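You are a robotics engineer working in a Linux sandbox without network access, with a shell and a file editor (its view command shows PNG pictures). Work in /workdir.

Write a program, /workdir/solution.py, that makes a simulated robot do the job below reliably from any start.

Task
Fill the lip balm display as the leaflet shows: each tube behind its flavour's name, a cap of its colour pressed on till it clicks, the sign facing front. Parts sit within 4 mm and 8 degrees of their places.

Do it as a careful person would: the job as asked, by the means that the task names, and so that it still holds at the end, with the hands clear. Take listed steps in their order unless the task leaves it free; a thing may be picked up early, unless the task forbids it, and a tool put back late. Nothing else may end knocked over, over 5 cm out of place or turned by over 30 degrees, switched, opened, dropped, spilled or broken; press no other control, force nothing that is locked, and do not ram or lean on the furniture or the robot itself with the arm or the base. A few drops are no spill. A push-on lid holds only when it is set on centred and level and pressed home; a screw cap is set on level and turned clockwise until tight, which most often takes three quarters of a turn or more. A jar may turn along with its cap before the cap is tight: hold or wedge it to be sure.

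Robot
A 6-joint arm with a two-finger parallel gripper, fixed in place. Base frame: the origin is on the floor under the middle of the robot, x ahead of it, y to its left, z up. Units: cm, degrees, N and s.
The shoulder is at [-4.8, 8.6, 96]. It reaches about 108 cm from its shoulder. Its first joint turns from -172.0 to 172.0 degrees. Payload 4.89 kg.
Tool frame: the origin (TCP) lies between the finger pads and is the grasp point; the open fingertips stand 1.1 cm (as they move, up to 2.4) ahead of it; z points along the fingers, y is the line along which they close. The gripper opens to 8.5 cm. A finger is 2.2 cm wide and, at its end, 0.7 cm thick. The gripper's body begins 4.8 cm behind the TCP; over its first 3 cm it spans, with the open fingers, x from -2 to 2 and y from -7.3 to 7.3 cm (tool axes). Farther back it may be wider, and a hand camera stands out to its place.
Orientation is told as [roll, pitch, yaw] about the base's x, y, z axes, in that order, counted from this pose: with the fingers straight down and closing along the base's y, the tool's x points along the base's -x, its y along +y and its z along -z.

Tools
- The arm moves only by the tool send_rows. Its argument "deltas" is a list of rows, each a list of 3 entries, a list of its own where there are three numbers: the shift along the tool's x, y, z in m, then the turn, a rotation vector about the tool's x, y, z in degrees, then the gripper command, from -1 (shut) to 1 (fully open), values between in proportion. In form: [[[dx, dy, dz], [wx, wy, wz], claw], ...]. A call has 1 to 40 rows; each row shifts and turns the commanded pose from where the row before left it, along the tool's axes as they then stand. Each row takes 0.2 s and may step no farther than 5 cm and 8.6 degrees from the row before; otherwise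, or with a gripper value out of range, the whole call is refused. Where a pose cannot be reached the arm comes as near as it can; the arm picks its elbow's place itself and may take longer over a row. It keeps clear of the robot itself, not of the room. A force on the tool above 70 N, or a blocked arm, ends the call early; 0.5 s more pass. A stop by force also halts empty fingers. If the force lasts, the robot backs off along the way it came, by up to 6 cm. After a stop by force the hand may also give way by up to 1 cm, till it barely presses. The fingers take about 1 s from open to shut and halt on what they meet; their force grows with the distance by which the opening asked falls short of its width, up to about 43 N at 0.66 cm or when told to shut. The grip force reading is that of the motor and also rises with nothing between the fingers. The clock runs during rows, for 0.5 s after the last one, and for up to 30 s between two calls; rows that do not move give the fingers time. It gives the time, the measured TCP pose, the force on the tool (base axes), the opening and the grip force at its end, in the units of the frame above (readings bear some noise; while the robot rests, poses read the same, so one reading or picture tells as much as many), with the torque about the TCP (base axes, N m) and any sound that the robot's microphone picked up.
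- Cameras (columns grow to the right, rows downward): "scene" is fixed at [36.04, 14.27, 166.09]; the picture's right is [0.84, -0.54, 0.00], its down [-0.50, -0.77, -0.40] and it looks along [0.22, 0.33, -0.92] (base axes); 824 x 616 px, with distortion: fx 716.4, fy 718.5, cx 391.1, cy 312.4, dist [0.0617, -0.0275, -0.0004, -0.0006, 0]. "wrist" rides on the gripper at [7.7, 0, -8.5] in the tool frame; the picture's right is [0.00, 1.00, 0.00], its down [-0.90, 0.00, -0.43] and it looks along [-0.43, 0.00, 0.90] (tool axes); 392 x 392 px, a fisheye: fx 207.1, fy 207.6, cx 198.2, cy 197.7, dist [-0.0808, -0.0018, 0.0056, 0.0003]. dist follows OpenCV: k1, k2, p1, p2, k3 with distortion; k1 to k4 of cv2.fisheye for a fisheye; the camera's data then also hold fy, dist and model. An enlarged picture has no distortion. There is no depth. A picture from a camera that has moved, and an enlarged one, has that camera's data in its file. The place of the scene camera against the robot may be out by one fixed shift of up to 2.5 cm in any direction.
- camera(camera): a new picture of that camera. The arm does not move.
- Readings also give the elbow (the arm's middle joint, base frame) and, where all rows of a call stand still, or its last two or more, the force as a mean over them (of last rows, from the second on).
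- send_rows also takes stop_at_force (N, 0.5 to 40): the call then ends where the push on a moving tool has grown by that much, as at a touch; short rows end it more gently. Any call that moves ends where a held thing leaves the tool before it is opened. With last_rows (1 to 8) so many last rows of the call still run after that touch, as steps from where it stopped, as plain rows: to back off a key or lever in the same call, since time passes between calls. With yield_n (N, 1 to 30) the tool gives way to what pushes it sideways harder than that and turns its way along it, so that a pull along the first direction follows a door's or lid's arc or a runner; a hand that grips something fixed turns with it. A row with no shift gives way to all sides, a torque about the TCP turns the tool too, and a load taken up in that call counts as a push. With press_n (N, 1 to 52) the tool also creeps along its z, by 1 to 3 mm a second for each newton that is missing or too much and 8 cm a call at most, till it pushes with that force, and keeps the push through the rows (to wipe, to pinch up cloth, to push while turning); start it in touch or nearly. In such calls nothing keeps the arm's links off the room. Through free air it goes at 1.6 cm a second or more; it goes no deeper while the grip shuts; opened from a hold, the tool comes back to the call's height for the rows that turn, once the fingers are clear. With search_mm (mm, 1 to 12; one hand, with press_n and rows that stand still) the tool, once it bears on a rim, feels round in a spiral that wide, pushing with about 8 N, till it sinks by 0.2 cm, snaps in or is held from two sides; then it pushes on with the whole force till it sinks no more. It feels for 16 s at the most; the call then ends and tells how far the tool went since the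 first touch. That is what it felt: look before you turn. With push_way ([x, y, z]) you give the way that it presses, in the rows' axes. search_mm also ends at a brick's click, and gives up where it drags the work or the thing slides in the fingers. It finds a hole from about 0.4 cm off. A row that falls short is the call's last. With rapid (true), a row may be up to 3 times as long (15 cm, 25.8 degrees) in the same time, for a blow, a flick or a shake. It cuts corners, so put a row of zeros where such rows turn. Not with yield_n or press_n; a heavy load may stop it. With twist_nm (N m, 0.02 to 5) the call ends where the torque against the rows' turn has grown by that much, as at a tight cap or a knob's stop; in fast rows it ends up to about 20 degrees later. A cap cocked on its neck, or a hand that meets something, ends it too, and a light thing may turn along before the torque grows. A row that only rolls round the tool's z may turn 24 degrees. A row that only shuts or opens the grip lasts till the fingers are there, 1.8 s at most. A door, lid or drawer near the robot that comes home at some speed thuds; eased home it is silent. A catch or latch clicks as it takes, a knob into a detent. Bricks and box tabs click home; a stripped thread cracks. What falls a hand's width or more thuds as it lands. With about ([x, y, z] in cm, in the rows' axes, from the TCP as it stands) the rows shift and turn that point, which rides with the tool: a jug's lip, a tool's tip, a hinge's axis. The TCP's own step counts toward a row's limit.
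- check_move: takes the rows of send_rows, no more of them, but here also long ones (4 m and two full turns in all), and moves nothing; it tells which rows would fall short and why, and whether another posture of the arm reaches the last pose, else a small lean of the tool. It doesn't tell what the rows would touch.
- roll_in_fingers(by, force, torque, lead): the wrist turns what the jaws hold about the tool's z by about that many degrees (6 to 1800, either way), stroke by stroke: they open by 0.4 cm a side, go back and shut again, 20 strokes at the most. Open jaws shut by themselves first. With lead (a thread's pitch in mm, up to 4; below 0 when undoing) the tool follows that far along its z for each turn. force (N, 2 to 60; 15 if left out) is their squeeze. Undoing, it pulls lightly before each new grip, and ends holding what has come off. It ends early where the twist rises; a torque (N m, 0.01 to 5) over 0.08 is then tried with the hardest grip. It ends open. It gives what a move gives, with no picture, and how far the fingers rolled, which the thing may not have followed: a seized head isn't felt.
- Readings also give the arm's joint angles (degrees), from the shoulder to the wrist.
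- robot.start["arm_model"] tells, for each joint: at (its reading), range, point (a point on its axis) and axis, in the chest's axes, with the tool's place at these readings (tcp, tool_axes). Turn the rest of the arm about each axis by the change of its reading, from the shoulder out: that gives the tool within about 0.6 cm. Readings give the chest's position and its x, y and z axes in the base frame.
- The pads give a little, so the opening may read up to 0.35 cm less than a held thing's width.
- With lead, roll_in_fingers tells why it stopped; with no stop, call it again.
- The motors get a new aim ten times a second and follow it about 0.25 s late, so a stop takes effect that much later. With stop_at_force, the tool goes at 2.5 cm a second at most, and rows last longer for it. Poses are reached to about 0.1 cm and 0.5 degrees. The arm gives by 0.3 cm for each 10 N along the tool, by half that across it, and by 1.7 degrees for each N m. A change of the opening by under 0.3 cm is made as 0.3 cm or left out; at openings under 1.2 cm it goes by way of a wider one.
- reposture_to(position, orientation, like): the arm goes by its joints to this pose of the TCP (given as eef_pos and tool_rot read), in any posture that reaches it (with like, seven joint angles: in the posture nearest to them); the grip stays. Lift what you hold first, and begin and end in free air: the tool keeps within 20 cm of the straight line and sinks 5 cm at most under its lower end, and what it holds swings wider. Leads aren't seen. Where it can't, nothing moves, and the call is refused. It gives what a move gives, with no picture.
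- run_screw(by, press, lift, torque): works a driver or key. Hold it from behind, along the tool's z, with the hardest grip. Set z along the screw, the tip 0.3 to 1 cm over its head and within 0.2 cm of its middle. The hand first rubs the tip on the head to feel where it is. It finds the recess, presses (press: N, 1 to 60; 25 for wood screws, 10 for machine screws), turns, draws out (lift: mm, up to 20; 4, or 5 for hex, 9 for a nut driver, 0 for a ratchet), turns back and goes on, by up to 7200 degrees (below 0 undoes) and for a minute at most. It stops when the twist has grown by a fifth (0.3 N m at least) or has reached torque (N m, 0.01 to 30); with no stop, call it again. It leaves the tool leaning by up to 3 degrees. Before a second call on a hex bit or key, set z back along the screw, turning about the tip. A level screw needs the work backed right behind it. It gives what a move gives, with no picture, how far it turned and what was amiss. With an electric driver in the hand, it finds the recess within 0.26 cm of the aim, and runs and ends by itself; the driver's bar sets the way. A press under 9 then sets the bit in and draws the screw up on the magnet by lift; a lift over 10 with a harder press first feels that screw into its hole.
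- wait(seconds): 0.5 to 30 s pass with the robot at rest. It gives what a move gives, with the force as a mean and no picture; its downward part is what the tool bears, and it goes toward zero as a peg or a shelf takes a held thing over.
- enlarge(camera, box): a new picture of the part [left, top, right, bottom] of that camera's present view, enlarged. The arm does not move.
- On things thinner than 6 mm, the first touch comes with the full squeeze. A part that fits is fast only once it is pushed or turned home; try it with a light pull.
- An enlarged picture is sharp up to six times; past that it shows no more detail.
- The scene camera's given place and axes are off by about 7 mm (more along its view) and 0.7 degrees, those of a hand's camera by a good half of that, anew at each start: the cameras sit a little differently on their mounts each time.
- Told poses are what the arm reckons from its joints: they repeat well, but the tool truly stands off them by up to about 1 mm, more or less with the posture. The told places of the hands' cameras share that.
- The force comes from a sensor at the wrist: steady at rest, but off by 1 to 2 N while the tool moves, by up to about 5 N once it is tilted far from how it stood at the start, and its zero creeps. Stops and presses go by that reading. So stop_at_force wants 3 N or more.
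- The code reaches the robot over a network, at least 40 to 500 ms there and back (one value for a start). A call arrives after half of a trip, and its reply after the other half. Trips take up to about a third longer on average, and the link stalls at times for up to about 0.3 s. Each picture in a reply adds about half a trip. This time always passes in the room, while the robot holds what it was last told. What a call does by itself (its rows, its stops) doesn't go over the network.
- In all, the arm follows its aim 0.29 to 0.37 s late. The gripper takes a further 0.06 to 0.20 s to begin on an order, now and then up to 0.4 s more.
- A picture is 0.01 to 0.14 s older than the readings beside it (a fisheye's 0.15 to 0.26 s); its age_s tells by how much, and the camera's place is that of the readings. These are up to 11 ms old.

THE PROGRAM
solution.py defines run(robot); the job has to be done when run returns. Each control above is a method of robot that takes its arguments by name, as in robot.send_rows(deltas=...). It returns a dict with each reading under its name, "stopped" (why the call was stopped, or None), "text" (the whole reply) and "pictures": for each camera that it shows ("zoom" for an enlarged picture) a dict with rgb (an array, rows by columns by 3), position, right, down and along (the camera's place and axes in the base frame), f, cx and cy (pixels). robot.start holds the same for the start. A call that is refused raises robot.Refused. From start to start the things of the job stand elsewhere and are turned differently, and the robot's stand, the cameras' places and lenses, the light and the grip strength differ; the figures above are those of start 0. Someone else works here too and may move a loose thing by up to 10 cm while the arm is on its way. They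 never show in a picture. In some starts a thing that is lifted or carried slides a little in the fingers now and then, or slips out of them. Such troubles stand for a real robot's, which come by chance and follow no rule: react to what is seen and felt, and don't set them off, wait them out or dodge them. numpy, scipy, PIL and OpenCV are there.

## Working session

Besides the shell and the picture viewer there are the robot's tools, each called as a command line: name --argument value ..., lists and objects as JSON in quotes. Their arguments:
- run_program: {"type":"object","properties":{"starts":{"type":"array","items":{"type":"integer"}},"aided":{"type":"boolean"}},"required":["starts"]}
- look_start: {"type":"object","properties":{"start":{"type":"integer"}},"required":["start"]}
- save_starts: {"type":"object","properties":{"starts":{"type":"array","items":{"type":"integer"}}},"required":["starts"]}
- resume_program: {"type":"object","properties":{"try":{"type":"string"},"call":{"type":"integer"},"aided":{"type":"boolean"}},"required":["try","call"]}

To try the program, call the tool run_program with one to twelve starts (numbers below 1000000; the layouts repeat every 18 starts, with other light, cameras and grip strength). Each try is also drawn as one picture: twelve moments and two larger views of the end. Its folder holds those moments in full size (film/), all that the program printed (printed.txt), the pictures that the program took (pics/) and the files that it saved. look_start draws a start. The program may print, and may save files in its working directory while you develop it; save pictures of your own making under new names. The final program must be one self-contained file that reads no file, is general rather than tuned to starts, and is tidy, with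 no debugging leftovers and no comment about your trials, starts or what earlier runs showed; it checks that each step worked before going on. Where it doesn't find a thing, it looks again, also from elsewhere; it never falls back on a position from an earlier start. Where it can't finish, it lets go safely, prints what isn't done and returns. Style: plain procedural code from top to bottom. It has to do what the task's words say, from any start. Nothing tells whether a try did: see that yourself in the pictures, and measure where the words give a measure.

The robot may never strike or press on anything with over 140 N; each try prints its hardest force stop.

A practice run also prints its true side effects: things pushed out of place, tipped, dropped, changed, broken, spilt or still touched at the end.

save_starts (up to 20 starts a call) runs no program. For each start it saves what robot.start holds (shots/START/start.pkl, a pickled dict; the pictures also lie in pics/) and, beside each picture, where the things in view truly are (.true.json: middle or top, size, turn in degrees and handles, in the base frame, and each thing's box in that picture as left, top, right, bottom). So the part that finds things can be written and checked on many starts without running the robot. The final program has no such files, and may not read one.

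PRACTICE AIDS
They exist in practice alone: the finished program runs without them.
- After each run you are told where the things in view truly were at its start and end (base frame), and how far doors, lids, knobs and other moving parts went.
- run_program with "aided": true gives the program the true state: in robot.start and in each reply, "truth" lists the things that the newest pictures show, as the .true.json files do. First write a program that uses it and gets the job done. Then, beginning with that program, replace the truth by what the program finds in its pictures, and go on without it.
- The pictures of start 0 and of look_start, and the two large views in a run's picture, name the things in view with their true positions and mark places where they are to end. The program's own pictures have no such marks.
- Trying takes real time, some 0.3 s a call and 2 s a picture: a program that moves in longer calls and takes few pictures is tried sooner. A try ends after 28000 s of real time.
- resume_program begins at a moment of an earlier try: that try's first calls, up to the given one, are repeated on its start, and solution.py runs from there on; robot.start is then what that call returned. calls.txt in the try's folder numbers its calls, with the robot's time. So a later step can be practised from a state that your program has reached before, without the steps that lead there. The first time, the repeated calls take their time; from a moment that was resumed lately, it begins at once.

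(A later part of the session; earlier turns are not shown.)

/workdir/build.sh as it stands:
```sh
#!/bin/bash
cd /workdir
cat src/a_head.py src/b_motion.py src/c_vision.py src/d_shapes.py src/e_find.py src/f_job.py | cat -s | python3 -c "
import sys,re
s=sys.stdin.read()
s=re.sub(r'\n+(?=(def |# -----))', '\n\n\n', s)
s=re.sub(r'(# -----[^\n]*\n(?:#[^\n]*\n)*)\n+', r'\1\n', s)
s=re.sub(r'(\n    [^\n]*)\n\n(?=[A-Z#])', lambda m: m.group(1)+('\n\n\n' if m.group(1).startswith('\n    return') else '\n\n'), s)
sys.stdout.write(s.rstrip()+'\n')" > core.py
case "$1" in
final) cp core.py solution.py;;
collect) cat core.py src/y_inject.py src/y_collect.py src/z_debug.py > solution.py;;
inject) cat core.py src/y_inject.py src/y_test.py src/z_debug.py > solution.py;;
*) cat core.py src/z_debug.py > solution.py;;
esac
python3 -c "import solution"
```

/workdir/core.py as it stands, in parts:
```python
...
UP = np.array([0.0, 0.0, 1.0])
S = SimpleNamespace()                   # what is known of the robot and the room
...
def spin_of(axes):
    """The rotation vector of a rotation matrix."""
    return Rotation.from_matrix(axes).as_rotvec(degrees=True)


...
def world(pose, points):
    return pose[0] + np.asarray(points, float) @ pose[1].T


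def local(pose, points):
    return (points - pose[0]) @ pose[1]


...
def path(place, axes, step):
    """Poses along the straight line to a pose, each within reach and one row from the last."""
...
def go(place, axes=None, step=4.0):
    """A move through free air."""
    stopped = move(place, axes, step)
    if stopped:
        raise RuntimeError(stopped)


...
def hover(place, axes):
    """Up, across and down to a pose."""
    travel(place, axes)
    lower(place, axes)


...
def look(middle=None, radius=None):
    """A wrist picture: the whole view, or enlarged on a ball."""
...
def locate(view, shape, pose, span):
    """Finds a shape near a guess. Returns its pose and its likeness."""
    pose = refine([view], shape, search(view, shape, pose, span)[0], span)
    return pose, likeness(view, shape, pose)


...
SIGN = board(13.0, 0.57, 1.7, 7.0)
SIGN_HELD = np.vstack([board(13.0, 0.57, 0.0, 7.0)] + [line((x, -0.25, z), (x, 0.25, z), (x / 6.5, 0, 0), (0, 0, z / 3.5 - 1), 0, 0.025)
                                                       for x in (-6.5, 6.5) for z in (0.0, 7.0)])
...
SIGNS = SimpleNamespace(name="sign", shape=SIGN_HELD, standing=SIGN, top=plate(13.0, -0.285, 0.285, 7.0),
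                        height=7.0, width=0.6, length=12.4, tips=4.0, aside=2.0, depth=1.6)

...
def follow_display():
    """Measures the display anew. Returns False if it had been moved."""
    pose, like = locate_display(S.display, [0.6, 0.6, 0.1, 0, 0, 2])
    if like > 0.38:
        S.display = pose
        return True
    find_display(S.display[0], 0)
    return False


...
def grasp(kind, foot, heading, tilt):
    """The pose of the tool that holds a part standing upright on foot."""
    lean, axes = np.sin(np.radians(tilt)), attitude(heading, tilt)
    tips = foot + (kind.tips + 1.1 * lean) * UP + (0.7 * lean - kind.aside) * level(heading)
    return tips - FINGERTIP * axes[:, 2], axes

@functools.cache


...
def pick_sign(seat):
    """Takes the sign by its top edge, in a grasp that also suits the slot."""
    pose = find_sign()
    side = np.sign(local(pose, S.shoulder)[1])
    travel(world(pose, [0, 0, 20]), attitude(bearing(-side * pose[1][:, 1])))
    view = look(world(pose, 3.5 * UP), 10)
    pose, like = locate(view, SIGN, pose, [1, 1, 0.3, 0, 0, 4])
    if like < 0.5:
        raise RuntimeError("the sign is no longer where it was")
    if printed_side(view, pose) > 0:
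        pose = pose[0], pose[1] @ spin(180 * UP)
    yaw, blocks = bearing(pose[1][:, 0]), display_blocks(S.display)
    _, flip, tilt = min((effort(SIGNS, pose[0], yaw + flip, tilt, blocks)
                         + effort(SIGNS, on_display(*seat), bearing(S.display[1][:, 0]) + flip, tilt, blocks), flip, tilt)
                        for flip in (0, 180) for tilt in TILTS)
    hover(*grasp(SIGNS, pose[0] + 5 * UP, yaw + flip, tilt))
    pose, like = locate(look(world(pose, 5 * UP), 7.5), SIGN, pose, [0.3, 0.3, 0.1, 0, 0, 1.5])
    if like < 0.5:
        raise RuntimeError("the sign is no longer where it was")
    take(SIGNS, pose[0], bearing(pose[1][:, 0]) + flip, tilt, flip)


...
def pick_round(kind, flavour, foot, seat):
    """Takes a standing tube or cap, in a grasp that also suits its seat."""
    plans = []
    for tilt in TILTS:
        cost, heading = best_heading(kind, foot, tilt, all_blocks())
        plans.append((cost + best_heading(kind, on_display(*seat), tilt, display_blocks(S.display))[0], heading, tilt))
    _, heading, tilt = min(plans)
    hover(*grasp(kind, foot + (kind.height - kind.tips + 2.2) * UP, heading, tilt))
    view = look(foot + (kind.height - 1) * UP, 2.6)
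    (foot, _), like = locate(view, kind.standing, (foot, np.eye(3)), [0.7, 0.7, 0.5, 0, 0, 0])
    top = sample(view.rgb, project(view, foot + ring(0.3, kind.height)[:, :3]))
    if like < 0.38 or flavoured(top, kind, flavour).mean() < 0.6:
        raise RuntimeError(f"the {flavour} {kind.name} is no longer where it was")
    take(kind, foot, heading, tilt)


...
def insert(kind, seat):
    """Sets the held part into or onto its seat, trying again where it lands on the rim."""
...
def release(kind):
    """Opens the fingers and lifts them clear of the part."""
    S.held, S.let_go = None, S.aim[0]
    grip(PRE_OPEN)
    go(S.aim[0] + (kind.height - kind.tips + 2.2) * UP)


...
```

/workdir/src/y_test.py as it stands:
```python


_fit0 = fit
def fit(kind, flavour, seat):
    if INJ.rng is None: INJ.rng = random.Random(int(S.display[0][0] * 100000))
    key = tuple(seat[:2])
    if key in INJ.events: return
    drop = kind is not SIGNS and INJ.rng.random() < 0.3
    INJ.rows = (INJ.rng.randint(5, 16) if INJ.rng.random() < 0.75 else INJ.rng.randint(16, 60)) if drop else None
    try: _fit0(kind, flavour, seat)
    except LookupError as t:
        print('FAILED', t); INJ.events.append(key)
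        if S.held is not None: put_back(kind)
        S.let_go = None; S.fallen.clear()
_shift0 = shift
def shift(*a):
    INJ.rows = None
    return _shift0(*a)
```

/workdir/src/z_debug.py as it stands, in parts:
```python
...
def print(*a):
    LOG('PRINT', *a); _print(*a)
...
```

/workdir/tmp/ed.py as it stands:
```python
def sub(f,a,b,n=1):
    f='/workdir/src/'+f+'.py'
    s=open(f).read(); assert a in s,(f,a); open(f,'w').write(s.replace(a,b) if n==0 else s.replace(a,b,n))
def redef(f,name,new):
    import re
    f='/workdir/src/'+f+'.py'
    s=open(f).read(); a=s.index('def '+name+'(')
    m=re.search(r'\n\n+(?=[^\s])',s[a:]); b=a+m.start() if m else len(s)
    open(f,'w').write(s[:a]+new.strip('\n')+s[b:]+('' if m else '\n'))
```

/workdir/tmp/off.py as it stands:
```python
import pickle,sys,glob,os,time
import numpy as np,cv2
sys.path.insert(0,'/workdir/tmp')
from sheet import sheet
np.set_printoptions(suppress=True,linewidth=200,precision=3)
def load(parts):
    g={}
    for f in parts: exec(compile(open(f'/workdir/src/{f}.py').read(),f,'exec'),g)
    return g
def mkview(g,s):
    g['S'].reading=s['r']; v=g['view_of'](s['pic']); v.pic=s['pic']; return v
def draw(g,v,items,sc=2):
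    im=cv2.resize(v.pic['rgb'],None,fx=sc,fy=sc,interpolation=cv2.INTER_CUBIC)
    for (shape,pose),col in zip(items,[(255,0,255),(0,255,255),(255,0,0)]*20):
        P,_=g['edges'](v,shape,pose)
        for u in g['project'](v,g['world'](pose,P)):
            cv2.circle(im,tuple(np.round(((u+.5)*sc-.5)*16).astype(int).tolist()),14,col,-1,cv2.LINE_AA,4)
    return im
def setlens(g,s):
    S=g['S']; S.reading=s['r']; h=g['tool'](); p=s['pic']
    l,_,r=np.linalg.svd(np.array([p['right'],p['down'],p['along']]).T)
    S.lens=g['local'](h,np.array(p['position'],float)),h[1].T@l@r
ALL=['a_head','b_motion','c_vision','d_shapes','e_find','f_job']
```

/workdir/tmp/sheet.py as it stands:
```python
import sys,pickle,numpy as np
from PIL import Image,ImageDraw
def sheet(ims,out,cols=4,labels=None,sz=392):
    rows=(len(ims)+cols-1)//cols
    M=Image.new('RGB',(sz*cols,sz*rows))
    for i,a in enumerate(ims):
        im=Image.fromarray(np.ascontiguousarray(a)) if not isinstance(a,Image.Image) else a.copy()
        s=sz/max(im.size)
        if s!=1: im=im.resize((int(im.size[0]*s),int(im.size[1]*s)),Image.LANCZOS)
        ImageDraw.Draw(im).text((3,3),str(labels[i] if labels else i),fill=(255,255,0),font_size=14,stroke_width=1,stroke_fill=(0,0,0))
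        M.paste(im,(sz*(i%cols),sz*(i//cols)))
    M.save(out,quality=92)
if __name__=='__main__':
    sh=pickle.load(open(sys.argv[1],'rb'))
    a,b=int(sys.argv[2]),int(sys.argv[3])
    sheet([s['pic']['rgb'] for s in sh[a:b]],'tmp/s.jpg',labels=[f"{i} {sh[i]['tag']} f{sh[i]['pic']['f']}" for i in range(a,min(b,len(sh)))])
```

View /workdir/tmp/s.jpg

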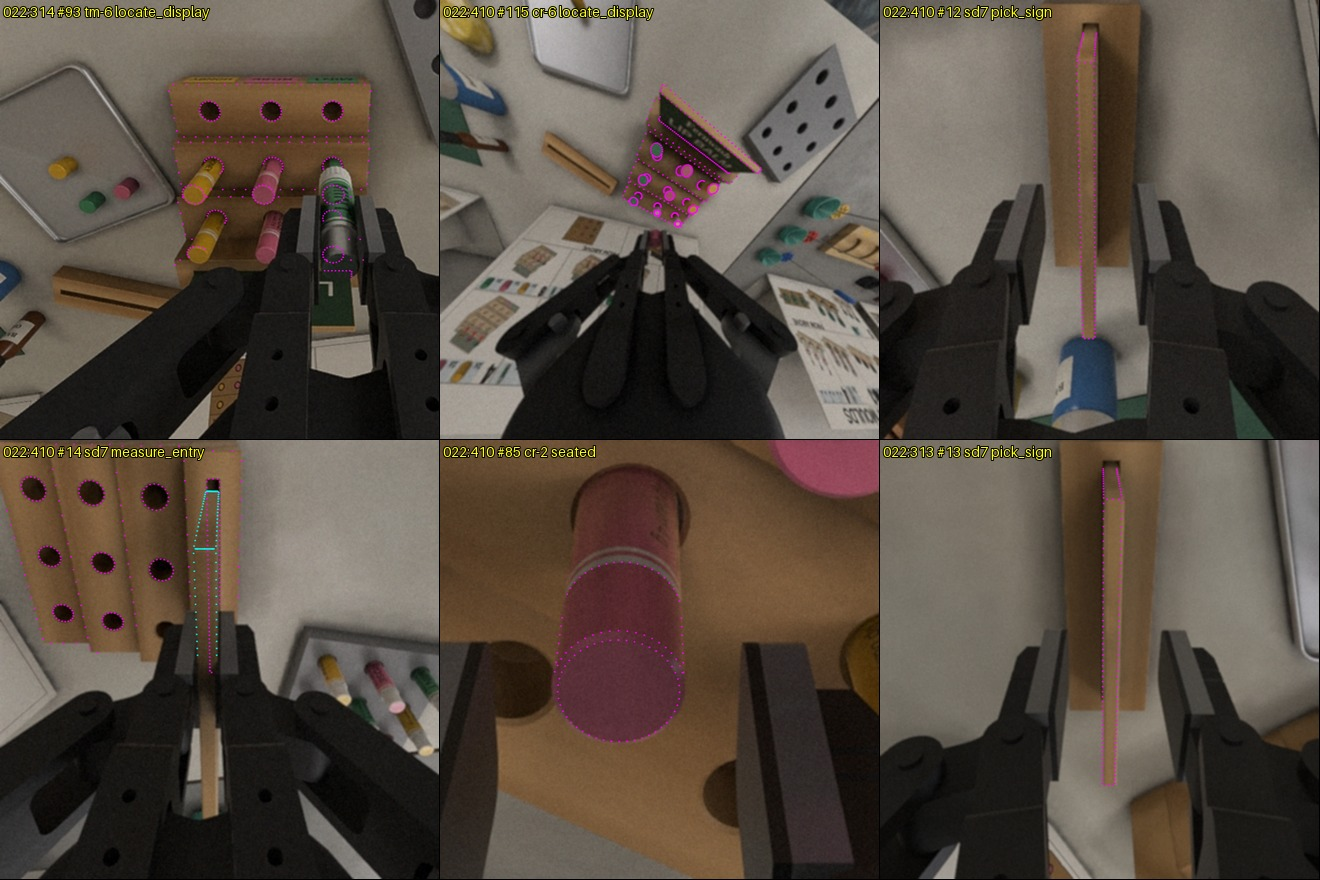

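```bash
cd /workdir && cat > tmp/q2.py <<'E'
import sys
sys.path.insert(0,'/workdir/tmp')
from off import *
g=load(ALL); globals().update({k:v for k,v in g.items() if not k.startswith('__')})
ims=[];labs=[]
for d in ['runs/021_start302','runs/018_start19','runs/022_start410']:
    sh=pickle.load(open(d+'/shots.pkl','rb')); setlens(g,sh[0])
    s=[s for s in sh if 'measure_entry' in s['tag']][0]
    S.mount=s['mount']; v=mkview(g,s); held=s['held']
    foot,axes=world(v.hand,held[0]),v.hand[1]@held[1]
    res=[]
    for drop in np.arange(-0.45,3,0.15):
        p,l=locate(v,SIGN_HELD,(foot-drop*UP,axes),[2,0.03,0.07,0,25,0]); res.append((round(l,2),local(v.hand,p[0]).round(2).tolist(),spin_of(axes.T@p[1]).round(1).tolist(),p))
    res.sort(key=lambda r:-r[0]); print(d,held[0]); [print('  ',r[:3]) for r in res[:4]]
    ims.append(draw(g,v,[(SIGN_HELD,res[0][3])])); labs.append(d)
sheet(ims,'tmp/s.jpg',cols=3,labels=labs,sz=440)
E
python3 tmp/q2.py; grep -B3 -A3 -m1 "left the tool; the" runs/020_start110/log.txt runs/020_start116/log.txt runs/016_start202/log.txt runs/*_start133/log.txt | cut -c1-260
```

```text
runs/021_start302 [-1.996  0.     6.453]
   (np.float64(0.43), [-0.73, -0.01, 7.97], [0.0, 9.7, -0.0])
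   (np.float64(0.43), [-0.73, -0.01, 8.05], [0.0, 9.9, -0.0])
   (np.float64(0.43), [-0.73, -0.01, 8.11], [0.0, 10.0, -0.0])
   (np.float64(0.41), [-0.76, -0.02, 8.49], [0.0, 10.6, -0.0])
runs/018_start19 [-2.004  0.     6.419]
   (np.float64(0.47), [-1.23, 0.02, 6.65], [0.0, -7.3, -0.0])
   (np.float64(0.46), [-1.68, 0.01, 6.5], [0.0, -4.3, -0.0])
   (np.float64(0.46), [-1.67, 0.01, 6.49], [0.0, -4.3, -0.0])
   (np.float64(0.46), [-1.33, 0.02, 5.7], [-0.0, 15.3, -0.0])
runs/022_start410 [-1.989 -0.     6.308]
   (np.float64(0.4), [-1.25, 0.06, 6.28], [-0.0, 3.9, -0.0])
   (np.float64(0.4), [-1.26, 0.06, 6.37], [-0.0, 4.0, 0.0])
   (np.float64(0.39), [-1.28, 0.05, 6.72], [0.0, 5.2, -0.0])
   (np.float64(0.39), [-1.32, 0.06, 6.86], [-0.0, 4.7, 0.0])
runs/020_start110/log.txt-52   settle [-0.05, 0.01, 0.0] [0.1, 0.17, 0.14] stretch 61.28
runs/020_start110/log.txt-55   sink 4.9 8 False z 80.7 foot  F [0.0, 0.8, 0.6] open 2.86 
runs/020_start110/log.txt-60   took [76.72, 15.14, 74.47] head 59.16 tilt 0 open 0.61 35.4
runs/020_start110/log.txt:62   !!send stopped in row 5: the held thing left the tool; the commanded pose is now the measured one None [75.63, 13.45, 95.45] 0.0
runs/020_start110/log.txt-62 PRINT Trying again: stopped in row 5: the held thing left the tool; the commanded pose is now the measured one.
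runs/020_start110/log.txt-70   #13 locate_display ? like 0.83 at [70.68, 35.47, 74.07] d [-0.01, -0.02, 0.01] rot [0.0, 0.0, -0.0]
runs/020_start110/log.txt-70   #14 stands_at SIGN like 0.25 at [76.71, 34.26, 80.65] d [-0.28, -0.46, -0.32] rot [0.0, 0.5, 0.1]
--
runs/020_start116/log.txt-50   sink 4.91 8 False z 80.78 foot  F [-0.8, 0.0, -0.2] open 2.84 
runs/020_start116/log.txt-56   took [84.93, 16.96, 74.43] head 61.8 tilt 0 open 0.6 26.6
runs/020_start116/log.txt-60   #13 locate_display ? like 0.68 at [71.92, 39.31, 74.04] d [-0.02, -0.03, 0.03] rot [0.0, 0.0, 0.1]
runs/020_start116/log.txt:63   !!send stopped in row 1: the held thing left the tool; the commanded pose is now the measured one None [77.95, 35.98, 92.28] 0.0
runs/020_start116/log.txt-63 PRINT Trying again: stopped in row 1: the held thing left the tool; the commanded pose is now the measured one.
runs/020_start116/log.txt-72   #14 locate_display ? like 0.84 at [71.98, 39.29, 73.97] d [-0.0, 0.06, -0.06] rot [0.0, 0.0, -0.1]
runs/020_start116/log.txt-72   #15 stands_at SIGN like 0.18 at [77.92, 37.8, 80.67] d [0.21, -0.47, -0.21] rot [1.0, 0.5, -0.1]
--
runs/016_start202/log.txt-192   settle [0.05, -0.02, 0.02] [0.06, -0.08, 0.07] stretch 78.49
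runs/016_start202/log.txt-196   sink 5.2 8 False z 80.01 foot  F [0.2, -0.1, 0.2] open 2.76 
runs/016_start202/log.txt-202   took [62.72, 67.75, 74.48] head 36.53 tilt 0 open 1.51 27.6
runs/016_start202/log.txt:206   !!send stopped in row 10: the held thing left the tool; the commanded pose is now the measured one None [79.52, 44.84, 94.86] 0.0
runs/016_start202/log.txt-206 PRINT Trying again: stopped in row 10: the held thing left the tool; the commanded pose is now the measured one.
runs/016_start202/log.txt-214   #36 parts m(67,67) m(72,72) r(63,72) r(72,67) h(72,63) h(68,72)
runs/016_start202/log.txt-219   #37 pick_round TUBE_HEAD like 0.69 at [67.4, 72.25, 74.53] d [-0.14, 0.04, 0.07] rot [0.0, 0.0, 0.0]
--
runs/014_start133/log.txt-469   settle [-0.03, -0.04, 0.03] [-0.14, 0.01, -0.08] stretch 65.98
runs/014_start133/log.txt-473   sink 5.17 8 False z 79.95 foot  F [0.2, 0.1, 0.0] open 2.76 
runs/014_start133/log.txt-479   took [48.56, 62.73, 74.45] head 42.38 tilt 0 open 1.52 34.5
runs/014_start133/log.txt:483   !!send stopped in row 7: the held thing left the tool; the commanded pose is now the measured one thud [60.94, 44.93, 94.66] 0.0
runs/014_start133/log.txt-483 PRINT Trying again: stopped in row 7: the held thing left the tool; the commanded pose is now the measured one.
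runs/014_start133/log.txt-490   #66 parts m(57,66) r(59,62) h(53,64) h(61,57)
runs/014_start133/log.txt-494   #67 pick_round TUBE_HEAD like 0.74 at [58.82, 61.65, 74.43] d [-0.0, -0.02, 0.04] rot [0.0, 0.0, 0.0]
```

View /workdir/tmp/s.jpg

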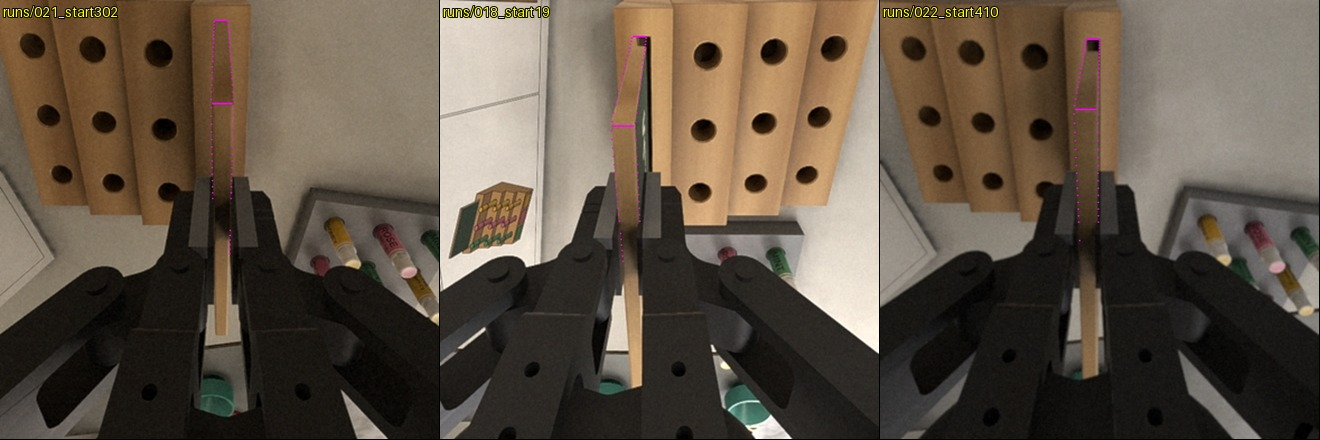

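```bash
cd /workdir && python3 - <<'E'
import sys; sys.path.insert(0,'tmp')
from ed import *
sub('d_shapes','length=12.4, tips=4.0,','length=12.4, tips=3.0,')
sub('f_job','''    hover(*grasp(SIGNS, pose[0] + 5 * UP, yaw + flip, tilt))
    pose, like = locate(look(world(pose, 5 * UP), 7.5), SIGN, pose, [0.3, 0.3, 0.1, 0, 0, 1.5])
    if like < 0.5:''','''    hover(*grasp(SIGNS, pose[0] + over(SIGNS), yaw + flip, tilt))
    pose, like = locate(look(world(pose, 5 * UP), 7.5), SIGN, pose, [0.3, 0.3, 0.1, 0, 0, 1.5])
    if like < 0.4:''')
sub('f_job','foot + (kind.height - kind.tips + 2.2) * UP, heading','foot + over(kind), heading')
sub('f_job','go(S.aim[0] + (kind.height - kind.tips + 2.2) * UP)','go(S.aim[0] + over(kind))')
sub('f_job','''@functools.cache
def hand_points''','''def over(kind):
    """The lift from a grasp that takes the fingertips clear of the part."""
    return (kind.height - kind.tips + 2.2) * UP


@functools.cache
def hand_points''')
sub('f_job','''    if like > 0.38:
        S.display = pose
        return True''','''    if like > 0.32:
        S.display = pose
        return True''')
E
./build.sh; awk 'length>120' core.py | wc -l; awk 'length>110' core.py | wc -l; wc -l core.py; python3 -m pyflakes core.py 2>&1 | head
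```

```text
18
40
1315 core.py
python3.13: No module named pyflakes
```

run_program --starts '[504,505,506,507,508,509,510,511,512,513,514,515]'

```text
start 504: the program ran to its end; ended at 1043 s after 602 calls; force stops 0; side effects: none; picture: runs/023_start504/film.png
truly, at the start (base frame, cm): lip balm display middle [65.9, 40.5, 78.2], turned -64.0 degrees; mint lip balm middle [61.0, 61.4, 77.6], turned -81.0 degrees; mint lip balm middle [57.2, 56.1, 77.6], turned -31.0 degrees; mint lip balm middle [64.8, 66.7, 77.6], turned 19.0 degrees; rose lip balm middle [55.7, 65.2, 77.6], turned -81.0 degrees; rose lip balm middle [61.7, 56.9, 77.6], turned -31.0 degrees; rose lip balm middle [65.5, 62.2, 77.6], turned 19.0 degrees; honey lip balm middle [56.4, 60.7, 77.6], turned -81.0 degrees; honey lip balm middle [60.2, 66.0, 77.6], turned -31.0 degrees; honey lip balm middle [66.3, 57.6, 77.6], turned 19.0 degrees; display sign middle [74.5, 18.4, 78.0], turned -99.0 degrees; green cap middle [53.2, 15.7, 75.3], turned -102.0 degrees; green cap middle [59.0, 22.9, 75.3], turned -102.0 degrees; green cap middle [62.1, 18.0, 75.3], turned -102.0 degrees; pink cap middle [54.0, 19.7, 75.3], turned -102.0 degrees; pink cap middle [63.0, 22.0, 75.3], turned -102.0 degrees
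truly, at the end (base frame, cm): lip balm display middle [65.9, 40.5, 78.2], turned -64.0 degrees; mint lip balm middle [62.3, 44.4, 79.7], turned -106.0 degrees; mint lip balm middle [66.3, 46.3, 80.9], turned -59.0 degrees; mint lip balm middle [58.4, 42.4, 78.5], turned -15.0 degrees; rose lip balm middle [64.6, 39.8, 79.7], turned -92.0 degrees; rose lip balm middle [68.5, 41.8, 80.9], turned -59.0 degrees; rose lip balm middle [60.6, 37.9, 78.5], turned 6.0 degrees; honey lip balm middle [70.7, 37.2, 80.9], turned -109.0 degrees; honey lip balm middle [62.8, 33.4, 78.5], turned -46.0 degrees; honey lip balm middle [66.8, 35.4, 79.7], turned -10.0 degrees; display sign middle [71.8, 43.3, 84.4], turned -64.0 degrees; green cap middle [66.3, 46.3, 83.6], turned -90.0 degrees; green cap middle [62.3, 44.4, 82.4], turned -91.0 degrees; green cap middle [58.4, 42.4, 81.2], turned -131.0 degrees; pink cap middle [68.5, 41.8, 83.6], turned -90.0 degrees; pink cap middle [60.6, 37.9, 81.2], turned -86.0 degrees
real 528 cpu 48

start 505: the program ran to its end; ended at 1292 s after 604 calls; force stops 0; side effects: none; picture: runs/023_start505/film.png
truly, at the start (base frame, cm): lip balm display middle [66.5, 33.8, 78.2], turned -89.0 degrees; mint lip balm middle [65.6, 53.0, 77.6], turned -89.0 degrees; mint lip balm middle [61.0, 48.4, 77.6], turned -39.0 degrees; mint lip balm middle [70.1, 57.7, 77.6], turned 11.0 degrees; rose lip balm middle [60.9, 57.6, 77.6], turned -89.0 degrees; rose lip balm middle [65.6, 48.4, 77.6], turned -39.0 degrees; rose lip balm middle [70.2, 53.1, 77.6], turned 11.0 degrees; honey lip balm middle [61.0, 53.0, 77.6], turned -89.0 degrees; honey lip balm middle [65.5, 57.6, 77.6], turned -39.0 degrees; honey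 lip balm middle [70.2, 48.5, 77.6], turned 11.0 degrees; display sign middle [68.1, 12.8, 78.0], turned -109.0 degrees; green cap middle [43.5, 14.9, 75.3], turned -90.0 degrees; green cap middle [47.7, 23.1, 75.3], turned -90.0 degrees; green cap middle [51.8, 19.0, 75.3], turned -90.0 degrees; pink cap middle [43.5, 19.0, 75.3], turned -90.0 degrees; pink cap middle [51.8, 23.1, 75.3], turned -90.0 degrees
truly, at the end (base frame, cm): lip balm display middle [66.5, 33.8, 78.2], turned -89.0 degrees; mint lip balm middle [65.0, 38.8, 79.7], turned -134.0 degrees; mint lip balm middle [69.3, 38.9, 80.9], turned -69.0 degrees; mint lip balm middle [60.5, 38.7, 78.5], turned -46.0 degrees; rose lip balm middle [65.0, 33.8, 79.7], turned -120.0 degrees; rose lip balm middle [69.5, 33.9, 80.9], turned -84.0 degrees; rose lip balm middle [60.6, 33.6, 78.5], turned -20.0 degrees; honey lip balm middle [69.5, 28.9, 80.9], turned -135.0 degrees; honey lip balm middle [60.7, 28.7, 78.5], turned -73.0 degrees; honey lip balm middle [65.1, 28.7, 79.7], turned 8.0 degrees; display sign middle [73.1, 33.9, 84.4], turned -89.0 degrees; green cap middle [69.3, 38.9, 83.6], turned -137.0 degrees; green cap middle [65.0, 38.8, 82.4], turned -121.0 degrees; green cap middle [60.5, 38.7, 81.2], turned -105.0 degrees; pink cap middle [69.5, 33.9, 83.6], turned -135.0 degrees; pink cap middle [60.6, 33.6, 81.2], turned -93.0 degrees
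real 589 cpu 53

start 506: the program ran to its end; ended at 1283 s after 583 calls; force stops 0; side effects: none; picture: runs/023_start506/film.png
truly, at the start (base frame, cm): lip balm display middle [70.6, 35.4, 78.2], turned -104.0 degrees; mint lip balm middle [70.1, 55.6, 77.6], turned -106.0 degrees; mint lip balm middle [64.4, 52.5, 77.6], turned -56.0 degrees; mint lip balm middle [75.8, 58.7, 77.6], turned -6.0 degrees; rose lip balm middle [67.0, 61.3, 77.6], turned -106.0 degrees; rose lip balm middle [68.8, 51.2, 77.6], turned -56.0 degrees; rose lip balm middle [74.5, 54.3, 77.6], turned -6.0 degrees; honey lip balm middle [65.7, 56.9, 77.6], turned -106.0 degrees; honey lip balm middle [71.4, 60.0, 77.6], turned -56.0 degrees; honey lip balm middle [73.2, 49.9, 77.6], turned -6.0 degrees; display sign middle [76.6, 15.1, 78.0], turned -121.0 degrees; green cap middle [53.5, 8.5, 75.3], turned -72.0 degrees; green cap middle [55.0, 17.6, 75.3], turned -72.0 degrees; green cap middle [60.2, 14.9, 75.3], turned -72.0 degrees; pink cap middle [52.3, 12.4, 75.3], turned -72.0 degrees; pink cap middle [58.9, 18.9, 75.3], turned -72.0 degrees
truly, at the end (base frame, cm): lip balm display middle [70.6, 35.4, 78.2], turned -104.0 degrees; mint lip balm middle [70.4, 40.7, 79.7], turned -150.0 degrees; mint lip balm middle [74.7, 39.6, 80.9], turned -101.0 degrees; mint lip balm middle [66.1, 41.7, 78.5], turned -82.0 degrees; rose lip balm middle [69.2, 35.8, 79.7], turned -151.0 degrees; rose lip balm middle [73.5, 34.7, 80.9], turned -101.0 degrees; rose lip balm middle [65.0, 36.9, 78.5], turned -49.0 degrees; honey lip balm middle [72.3, 29.9, 80.9], turned -150.0 degrees; honey lip balm middle [63.7, 32.0, 78.5], turned -99.0 degrees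; honey lip balm middle [68.0, 31.0, 79.7], turned -51.0 degrees; display sign middle [77.0, 33.8, 84.4], turned -104.0 degrees; green cap middle [74.7, 39.6, 83.6], turned -57.0 degrees; green cap middle [70.4, 40.7, 82.4], turned -27.0 degrees; green cap middle [66.1, 41.7, 81.2], turned -12.0 degrees; pink cap middle [73.5, 34.7, 83.6], turned -57.0 degrees; pink cap middle [69.2, 35.8, 82.4], turned -27.0 degrees
real 586 cpu 60

start 507: the program ran to its end; ended at 1147 s after 609 calls; force stops 0; side effects: none; picture: runs/023_start507/film.png
truly, at the start (base frame, cm): lip balm display middle [62.2, 34.7, 78.2], turned 174.0 degrees; mint lip balm middle [43.2, 48.2, 77.6], turned -89.0 degrees; mint lip balm middle [38.7, 43.5, 77.6], turned -39.0 degrees; mint lip balm middle [47.7, 52.9, 77.6], turned 11.0 degrees; rose lip balm middle [38.5, 52.7, 77.6], turned -89.0 degrees; rose lip balm middle [43.3, 43.6, 77.6], turned -39.0 degrees; rose lip balm middle [47.8, 48.3, 77.6], turned 11.0 degrees; honey lip balm middle [38.6, 48.1, 77.6], turned -89.0 degrees; honey lip balm middle [43.1, 52.8, 77.6], turned -39.0 degrees; honey lip balm middle [47.9, 43.7, 77.6], turned 11.0 degrees; display sign middle [64.8, 13.5, 78.0], turned -113.0 degrees; green cap middle [39.2, 12.2, 75.3], turned -103.0 degrees; green cap middle [45.0, 19.3, 75.3], turned -103.0 degrees; green cap middle [48.1, 14.4, 75.3], turned -103.0 degrees; pink cap middle [40.1, 16.2, 75.3], turned -103.0 degrees; pink cap middle [49.1, 18.4, 75.3], turned -103.0 degrees
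truly, at the end (base frame, cm): lip balm display middle [62.2, 34.7, 78.2], turned 174.0 degrees; mint lip balm middle [67.4, 35.6, 79.7], turned -40.0 degrees; mint lip balm middle [67.0, 31.3, 80.9], turned -172.0 degrees; mint lip balm middle [67.8, 40.0, 78.5], turned 51.0 degrees; rose lip balm middle [62.4, 36.1, 79.7], turned -49.0 degrees; rose lip balm middle [62.0, 31.8, 80.9], turned -176.0 degrees; rose lip balm middle [62.9, 40.5, 78.5], turned 56.0 degrees; honey lip balm middle [57.0, 32.3, 80.9], turned 133.0 degrees; honey lip balm middle [57.9, 41.0, 78.5], turned 3.0 degrees; honey lip balm middle [57.4, 36.6, 79.7], turned 56.0 degrees; display sign middle [61.5, 28.1, 84.4], turned 174.0 degrees; green cap middle [67.0, 31.3, 83.6], turned -29.0 degrees; green cap middle [67.4, 35.6, 82.4], turned 16.0 degrees; green cap middle [67.8, 40.0, 81.2], turned -117.0 degrees; pink cap middle [62.0, 31.8, 83.6], turned -70.0 degrees; pink cap middle [62.9, 40.5, 81.2], turned -73.0 degrees
Trying again: the honey cap is no longer where it was.
real 554 cpu 47

start 508: the program ran to its end; ended at 1043 s after 589 calls; force stops 0; side effects: none; picture: runs/023_start508/film.png
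truly, at the start (base frame, cm): lip balm display middle [76.1, 49.5, 78.2], turned -83.0 degrees; mint lip balm middle [67.3, 67.5, 77.6], turned -92.0 degrees; mint lip balm middle [62.6, 63.1, 77.6], turned -42.0 degrees; mint lip balm middle [72.1, 72.0, 77.6], turned 8.0 degrees; rose lip balm middle [62.9, 72.3, 77.6], turned -92.0 degrees; rose lip balm middle [67.2, 62.9, 77.6], turned -42.0 degrees; rose lip balm middle [71.9, 67.4, 77.6], turned 8.0 degrees; honey lip balm middle [62.7, 67.7, 77.6], turned -92.0 degrees; honey lip balm middle [67.5, 72.1, 77.6], turned -42.0 degrees; honey lip balm middle [71.8, 62.8, 77.6], turned 8.0 degrees; display sign middle [77.9, 30.4, 78.0], turned -106.0 degrees; green cap middle [54.6, 24.9, 75.3], turned -82.0 degrees; green cap middle [57.6, 33.7, 75.3], turned -82.0 degrees; green cap middle [62.2, 30.1, 75.3], turned -82.0 degrees; pink cap middle [54.0, 29.0, 75.3], turned -82.0 degrees; pink cap middle [61.7, 34.2, 75.3], turned -82.0 degrees
truly, at the end (base frame, cm): lip balm display middle [76.1, 49.5, 78.2], turned -83.0 degrees; mint lip balm middle [74.1, 54.2, 79.7], turned -120.0 degrees; mint lip balm middle [78.4, 54.8, 80.9], turned -70.0 degrees; mint lip balm middle [69.7, 53.8, 78.5], turned -64.0 degrees; rose lip balm middle [74.6, 49.3, 79.7], turned -135.0 degrees; rose lip balm middle [79.0, 49.8, 80.9], turned -86.0 degrees; rose lip balm middle [70.3, 48.8, 78.5], turned -25.0 degrees; honey lip balm middle [79.6, 44.9, 80.9], turned -94.0 degrees; honey lip balm middle [70.8, 43.8, 78.5], turned -74.0 degrees; honey lip balm middle [75.2, 44.3, 79.7], turned -19.0 degrees; display sign middle [82.7, 50.2, 84.4], turned -84.0 degrees; green cap middle [78.4, 54.8, 83.6], turned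 -119.0 degrees; green cap middle [74.1, 54.2, 82.4], turned -95.0 degrees; green cap middle [69.7, 53.8, 81.2], turned -94.0 degrees; pink cap middle [79.0, 49.8, 83.6], turned -126.0 degrees; pink cap middle [70.3, 48.8, 81.2], turned -89.0 degrees
Trying again: the mint tube is no longer where it was.
real 536 cpu 47

start 509: the program ran to its end; ended at 1144 s after 589 calls; force stops 0; side effects: none; picture: runs/023_start509/film.png
truly, at the start (base frame, cm): lip balm display middle [65.8, 41.1, 78.2], turned -105.0 degrees; mint lip balm middle [66.9, 61.4, 77.6], turned -84.0 degrees; mint lip balm middle [62.9, 56.3, 77.6], turned -34.0 degrees; mint lip balm middle [71.0, 66.5, 77.6], turned 16.0 degrees; rose lip balm middle [61.9, 65.5, 77.6], turned -84.0 degrees; rose lip balm middle [67.4, 56.8, 77.6], turned -34.0 degrees; rose lip balm middle [71.5, 61.9, 77.6], turned 16.0 degrees; honey lip balm middle [62.4, 60.9, 77.6], turned -84.0 degrees; honey lip balm middle [66.4, 66.0, 77.6], turned -34.0 degrees; honey lip balm middle [72.0, 57.3, 77.6], turned 16.0 degrees; display sign middle [73.2, 16.4, 78.0], turned -105.0 degrees; green cap middle [49.4, 14.8, 75.3], turned -95.0 degrees; green cap middle [54.2, 22.7, 75.3], turned -95.0 degrees; green cap middle [58.0, 18.3, 75.3], turned -95.0 degrees; pink cap middle [49.7, 19.0, 75.3], turned -95.0 degrees; pink cap middle [58.3, 22.4, 75.3], turned -95.0 degrees
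truly, at the end (base frame, cm): lip balm display middle [65.8, 41.1, 78.2], turned -105.0 degrees; mint lip balm middle [65.7, 46.4, 79.7], turned -146.0 degrees; mint lip balm middle [69.9, 45.2, 80.9], turned -94.0 degrees; mint lip balm middle [61.4, 47.5, 78.5], turned -16.0 degrees; rose lip balm middle [64.4, 41.4, 79.7], turned -149.0 degrees; rose lip balm middle [68.7, 40.4, 80.9], turned -94.0 degrees; rose lip balm middle [60.0, 42.7, 78.5], turned -31.0 degrees; honey lip balm middle [67.3, 35.5, 80.9], turned -145.0 degrees; honey lip balm middle [58.8, 37.8, 78.5], turned -99.0 degrees; honey lip balm middle [63.1, 36.7, 79.7], turned -15.0 degrees; display sign middle [72.2, 39.3, 84.4], turned -105.0 degrees; green cap middle [69.9, 45.2, 83.6], turned -156.0 degrees; green cap middle [65.7, 46.4, 82.4], turned -22.0 degrees; green cap middle [61.4, 47.5, 81.2], turned -112.0 degrees; pink cap middle [64.4, 41.4, 82.4], turned -79.0 degrees; pink cap middle [60.0, 42.7, 81.2], turned -81.0 degrees
Trying again: the rose cap is no longer where it was.
real 549 cpu 53

start 510: the program ran to its end; ended at 1117 s after 600 calls; force stops 0; side effects: none; picture: runs/023_start510/film.png
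truly, at the start (base frame, cm): lip balm display middle [64.3, 40.9, 78.2], turned -110.0 degrees; mint lip balm middle [59.3, 60.3, 77.6], turned -93.0 degrees; mint lip balm middle [54.5, 56.0, 77.6], turned -43.0 degrees; mint lip balm middle [64.1, 64.7, 77.6], turned 7.0 degrees; rose lip balm middle [55.0, 65.2, 77.6], turned -93.0 degrees; rose lip balm middle [59.1, 55.8, 77.6], turned -43.0 degrees; rose lip balm middle [63.9, 60.1, 77.6], turned 7.0 degrees; honey lip balm middle [54.7, 60.6, 77.6], turned -93.0 degrees; honey lip balm middle [59.6, 64.9, 77.6], turned -43.0 degrees; honey lip balm middle [63.7, 55.5, 77.6], turned 7.0 degrees; display sign middle [66.1, 19.1, 78.0], turned -86.0 degrees; green cap middle [45.7, 16.6, 75.3], turned -102.0 degrees; green cap middle [51.4, 23.8, 75.3], turned -102.0 degrees; green cap middle [54.6, 18.9, 75.3], turned -102.0 degrees; pink cap middle [46.5, 20.6, 75.3], turned -102.0 degrees; pink cap middle [55.5, 23.0, 75.3], turned -102.0 degrees
truly, at the end (base frame, cm): lip balm display middle [64.3, 40.9, 78.2], turned -110.0 degrees; mint lip balm middle [64.6, 46.2, 79.7], turned -150.0 degrees; mint lip balm middle [68.7, 44.7, 80.9], turned -103.0 degrees; mint lip balm middle [60.5, 47.6, 78.5], turned -56.0 degrees; rose lip balm middle [62.9, 41.4, 79.7], turned -156.0 degrees; rose lip balm middle [67.1, 39.9, 80.9], turned -101.0 degrees; rose lip balm middle [58.8, 43.0, 78.5], turned -53.0 degrees; honey lip balm middle [65.3, 35.2, 80.9], turned -154.0 degrees; honey lip balm middle [57.1, 38.2, 78.5], turned -102.0 degrees; honey lip balm middle [61.2, 36.7, 79.7], turned -53.0 degrees; display sign middle [70.5, 38.6, 84.4], turned -110.0 degrees; green cap middle [68.7, 44.7, 83.6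], turned -163.0 degrees; green cap middle [64.6, 46.2, 82.4], turned -95.0 degrees; green cap middle [60.5, 47.6, 81.2], turned -122.0 degrees; pink cap middle [67.1, 39.9, 83.6], turned -139.0 degrees; pink cap middle [58.8, 43.0, 81.2], turned -87.0 degrees
real 546 cpu 48

start 511: the program ran to its end; ended at 1068 s after 597 calls; force stops 0; side effects: none; picture: runs/023_start511/film.png
truly, at the start (base frame, cm): lip balm display middle [66.2, 39.9, 78.2], turned -77.0 degrees; mint lip balm middle [54.4, 60.0, 77.6], turned -69.0 degrees; mint lip balm middle [51.8, 54.1, 77.6], turned -19.0 degrees; mint lip balm middle [57.1, 65.9, 77.6], turned 31.0 degrees; rose lip balm middle [48.5, 62.7, 77.6], turned -69.0 degrees; rose lip balm middle [56.1, 55.7, 77.6], turned -19.0 degrees; rose lip balm middle [58.7, 61.6, 77.6], turned 31.0 degrees; honey lip balm middle [50.1, 58.4, 77.6], turned -69.0 degrees; honey lip balm middle [52.8, 64.3, 77.6], turned -19.0 degrees; honey lip balm middle [60.4, 57.3, 77.6], turned 31.0 degrees; display sign middle [70.0, 17.1, 78.0], turned -115.0 degrees; green cap middle [49.0, 16.2, 75.3], turned -97.0 degrees; green cap middle [54.1, 23.9, 75.3], turned -97.0 degrees; green cap middle [57.7, 19.3, 75.3], turned -97.0 degrees; pink cap middle [49.5, 20.3, 75.3], turned -97.0 degrees; pink cap middle [58.2, 23.4, 75.3], turned -97.0 degrees
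truly, at the end (base frame, cm): lip balm display middle [66.2, 39.9, 78.2], turned -77.0 degrees; mint lip balm middle [63.6, 44.5, 79.7], turned -88.0 degrees; mint lip balm middle [68.0, 45.4, 80.9], turned -35.0 degrees; mint lip balm middle [59.4, 43.5, 78.5], turned -18.0 degrees; rose lip balm middle [64.7, 39.6, 79.7], turned -103.0 degrees; rose lip balm middle [69.1, 40.5, 80.9], turned -36.0 degrees; rose lip balm middle [60.4, 38.7, 78.5], turned 0.0 degrees; honey lip balm middle [70.1, 35.7, 80.9], turned -86.0 degrees; honey lip balm middle [61.5, 33.8, 78.5], turned -51.0 degrees; honey lip balm middle [65.8, 34.7, 79.7], turned 20.0 degrees; display sign middle [72.7, 41.3, 84.4], turned -78.0 degrees; green cap middle [68.0, 45.4, 83.6], turned -142.0 degrees; green cap middle [63.6, 44.5, 82.4], turned -30.0 degrees; green cap middle [59.4, 43.5, 81.2], turned -125.0 degrees; pink cap middle [69.1, 40.5, 83.6], turned -44.0 degrees; pink cap middle [60.4, 38.7, 81.2], turned -83.0 degrees
real 545 cpu 48

start 512: the program ran to its end; ended at 1154 s after 586 calls; force stops 0; side effects: none; picture: runs/023_start512/film.png
truly, at the start (base frame, cm): lip balm display middle [72.0, 39.3, 78.2], turned -102.0 degrees; mint lip balm middle [64.7, 59.3, 77.6], turned -78.0 degrees; mint lip balm middle [61.2, 53.8, 77.6], turned -28.0 degrees; mint lip balm middle [68.2, 64.8, 77.6], turned 22.0 degrees; rose lip balm middle [59.2, 62.8, 77.6], turned -78.0 degrees; rose lip balm middle [65.7, 54.8, 77.6], turned -28.0 degrees; rose lip balm middle [69.2, 60.3, 77.6], turned 22.0 degrees; honey lip balm middle [60.2, 58.3, 77.6], turned -78.0 degrees; honey lip balm middle [63.7, 63.8, 77.6], turned -28.0 degrees; honey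 lip balm middle [70.2, 55.8, 77.6], turned 22.0 degrees; display sign middle [84.9, 16.9, 78.0], turned -118.0 degrees; green cap middle [64.5, 14.5, 75.3], turned -80.0 degrees; green cap middle [67.1, 23.4, 75.3], turned -80.0 degrees; green cap middle [71.9, 20.0, 75.3], turned -80.0 degrees; pink cap middle [63.7, 18.6, 75.3], turned -80.0 degrees; pink cap middle [71.1, 24.1, 75.3], turned -80.0 degrees
truly, at the end (base frame, cm): lip balm display middle [72.0, 39.3, 78.2], turned -102.0 degrees; mint lip balm middle [71.6, 44.5, 79.7], turned -104.0 degrees; mint lip balm middle [75.9, 43.6, 80.9], turned -54.0 degrees; mint lip balm middle [67.3, 45.5, 78.5], turned -11.0 degrees; rose lip balm middle [70.5, 39.6, 79.7], turned -134.0 degrees; rose lip balm middle [74.8, 38.7, 80.9], turned -60.0 degrees; rose lip balm middle [66.2, 40.5, 78.5], turned -20.0 degrees; honey lip balm middle [73.8, 33.8, 80.9], turned -106.0 degrees; honey lip balm middle [65.1, 35.6, 78.5], turned -70.0 degrees; honey lip balm middle [69.5, 34.7, 79.7], turned -5.0 degrees; display sign middle [78.4, 37.8, 84.4], turned -102.0 degrees; green cap middle [75.9, 43.6, 83.6], turned -34.0 degrees; green cap middle [71.6, 44.5, 82.4], turned -95.0 degrees; green cap middle [67.3, 45.5, 81.2], turned -123.0 degrees; pink cap middle [74.8, 38.7, 83.6], turned -169.0 degrees; pink cap middle [66.2, 40.5, 81.2], turned -52.0 degrees
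real 571 cpu 54

start 513: the program ran to its end; ended at 1080 s after 598 calls; force stops 0; side effects: none; picture: runs/023_start513/film.png
truly, at the start (base frame, cm): lip balm display middle [65.8, 46.5, 78.2], turned -80.0 degrees; mint lip balm middle [48.9, 65.6, 77.6], turned -91.0 degrees; mint lip balm middle [44.2, 61.1, 77.6], turned -41.0 degrees; mint lip balm middle [53.6, 70.1, 77.6], turned 9.0 degrees; rose lip balm middle [44.4, 70.3, 77.6], turned -91.0 degrees; rose lip balm middle [48.8, 61.0, 77.6], turned -41.0 degrees; rose lip balm middle [53.5, 65.5, 77.6], turned 9.0 degrees; honey lip balm middle [44.3, 65.7, 77.6], turned -91.0 degrees; honey lip balm middle [49.0, 70.2, 77.6], turned -41.0 degrees; honey lip balm middle [53.4, 60.9, 77.6], turned 9.0 degrees; display sign middle [70.7, 21.2, 78.0], turned -87.0 degrees; green cap middle [44.5, 22.8, 75.3], turned -104.0 degrees; green cap middle [50.5, 29.8, 75.3], turned -104.0 degrees; green cap middle [53.5, 24.8, 75.3], turned -104.0 degrees; pink cap middle [45.5, 26.8, 75.3], turned -104.0 degrees; pink cap middle [54.5, 28.8, 75.3], turned -104.0 degrees
truly, at the end (base frame, cm): lip balm display middle [65.8, 46.5, 78.2], turned -80.0 degrees; mint lip balm middle [63.5, 51.2, 79.7], turned -118.0 degrees; mint lip balm middle [67.8, 51.9, 80.9], turned -69.0 degrees; mint lip balm middle [59.2, 50.5, 78.5], turned -24.0 degrees; rose lip balm middle [64.4, 46.3, 79.7], turned -124.0 degrees; rose lip balm middle [68.7, 47.1, 80.9], turned -69.0 degrees; rose lip balm middle [60.0, 45.6, 78.5], turned -20.0 degrees; honey lip balm middle [69.5, 42.1, 80.9], turned -123.0 degrees; honey lip balm middle [60.9, 40.6, 78.5], turned -83.0 degrees; honey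 lip balm middle [65.2, 41.4, 79.7], turned -40.0 degrees; display sign middle [72.3, 47.7, 84.4], turned -80.0 degrees; green cap middle [67.8, 51.9, 83.6], turned -105.0 degrees; green cap middle [63.5, 51.2, 82.4], turned 2.0 degrees; green cap middle [59.2, 50.5, 81.2], turned -116.0 degrees; pink cap middle [64.4, 46.3, 82.4], turned -86.0 degrees; pink cap middle [60.0, 45.6, 81.2], turned -87.0 degrees
Trying again: the rose cap is no longer where it was.
real 549 cpu 56

start 514: the program ran to its end; ended at 1175 s after 592 calls; force stops 0; side effects: none; picture: runs/023_start514/film.png
truly, at the start (base frame, cm): lip balm display middle [64.8, 48.5, 78.2], turned -81.0 degrees; mint lip balm middle [49.4, 68.8, 77.6], turned -91.0 degrees; mint lip balm middle [44.7, 64.3, 77.6], turned -41.0 degrees; mint lip balm middle [54.0, 73.4, 77.6], turned 9.0 degrees; rose lip balm middle [44.8, 73.5, 77.6], turned -91.0 degrees; rose lip balm middle [49.3, 64.2, 77.6], turned -41.0 degrees; rose lip balm middle [54.0, 68.8, 77.6], turned 9.0 degrees; honey lip balm middle [44.8, 68.9, 77.6], turned -91.0 degrees; honey lip balm middle [49.4, 73.4, 77.6], turned -41.0 degrees; honey lip balm middle [53.9, 64.2, 77.6], turned 9.0 degrees; display sign middle [70.2, 26.8, 78.0], turned -107.0 degrees; green cap middle [48.0, 23.3, 75.3], turned -94.0 degrees; green cap middle [52.8, 31.3, 75.3], turned -94.0 degrees; green cap middle [56.6, 26.8, 75.3], turned -94.0 degrees; pink cap middle [48.3, 27.4, 75.3], turned -94.0 degrees; pink cap middle [56.9, 30.9, 75.3], turned -94.0 degrees
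truly, at the end (base frame, cm): lip balm display middle [64.8, 48.5, 78.2], turned -81.0 degrees; mint lip balm middle [62.6, 53.2, 79.7], turned -120.0 degrees; mint lip balm middle [66.9, 54.0, 80.9], turned -67.0 degrees; mint lip balm middle [58.2, 52.5, 78.5], turned -64.0 degrees; rose lip balm middle [63.4, 48.3, 79.7], turned -120.0 degrees; rose lip balm middle [67.7, 49.0, 80.9], turned -69.0 degrees; rose lip balm middle [59.0, 47.6, 78.5], turned -19.0 degrees; honey lip balm middle [68.5, 44.1, 80.9], turned -120.0 degrees; honey lip balm middle [59.8, 42.6, 78.5], turned -89.0 degrees; honey lip balm middle [64.2, 43.3, 79.7], turned -1.0 degrees; display sign middle [71.4, 49.6, 84.4], turned -81.0 degrees; green cap middle [66.9, 54.0, 83.6], turned -124.0 degrees; green cap middle [62.6, 53.2, 82.4], turned -93.0 degrees; green cap middle [58.2, 52.5, 81.2], turned -93.0 degrees; pink cap middle [67.7, 49.0, 83.6], turned -113.0 degrees; pink cap middle [59.0, 47.6, 81.2], turned -90.0 degrees
real 571 cpu 48

start 515: the program ran to its end; ended at 1052 s after 596 calls; force stops 0; side effects: none; picture: runs/023_start515/film.png
truly, at the start (base frame, cm): lip balm display middle [65.1, 45.6, 78.2], turned -92.0 degrees; mint lip balm middle [55.9, 64.9, 77.6], turned -81.0 degrees; mint lip balm middle [52.1, 59.6, 77.6], turned -31.0 degrees; mint lip balm middle [59.8, 70.1, 77.6], turned 19.0 degrees; rose lip balm middle [50.7, 68.7, 77.6], turned -81.0 degrees; rose lip balm middle [56.6, 60.3, 77.6], turned -31.0 degrees; rose lip balm middle [60.5, 65.5, 77.6], turned 19.0 degrees; honey lip balm middle [51.4, 64.2, 77.6], turned -81.0 degrees; honey lip balm middle [55.2, 69.4, 77.6], turned -31.0 degrees; honey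 lip balm middle [61.2, 61.0, 77.6], turned 19.0 degrees; display sign middle [67.0, 26.0, 78.0], turned -73.0 degrees; green cap middle [46.6, 23.6, 75.3], turned -106.0 degrees; green cap middle [52.9, 30.4, 75.3], turned -106.0 degrees; green cap middle [55.7, 25.3, 75.3], turned -106.0 degrees; pink cap middle [47.8, 27.6, 75.3], turned -106.0 degrees; pink cap middle [56.9, 29.3, 75.3], turned -106.0 degrees
truly, at the end (base frame, cm): lip balm display middle [65.1, 45.6, 78.2], turned -92.0 degrees; mint lip balm middle [63.8, 50.7, 79.7], turned -139.0 degrees; mint lip balm middle [68.2, 50.5, 80.9], turned -89.0 degrees; mint lip balm middle [59.3, 50.9, 78.5], turned -40.0 degrees; rose lip balm middle [63.6, 45.7, 79.7], turned -125.0 degrees; rose lip balm middle [68.0, 45.6, 80.9], turned -69.0 degrees; rose lip balm middle [59.2, 45.8, 78.5], turned -23.0 degrees; honey lip balm middle [67.8, 40.5, 80.9], turned -140.0 degrees; honey lip balm middle [59.0, 40.9, 78.5], turned -74.0 degrees; honey lip balm middle [63.4, 40.7, 79.7], turned -40.0 degrees; display sign middle [71.7, 45.4, 84.4], turned -92.0 degrees; green cap middle [68.2, 50.5, 83.6], turned -134.0 degrees; green cap middle [63.8, 50.7, 82.4], turned -85.0 degrees; green cap middle [59.3, 50.9, 81.2], turned -105.0 degrees; pink cap middle [68.0, 45.6, 83.6], turned -136.0 degrees; pink cap middle [59.2, 45.8, 81.2], turned -85.0 degrees
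Trying again: the honey cap is no longer where it was.
real 540 cpu 51
```

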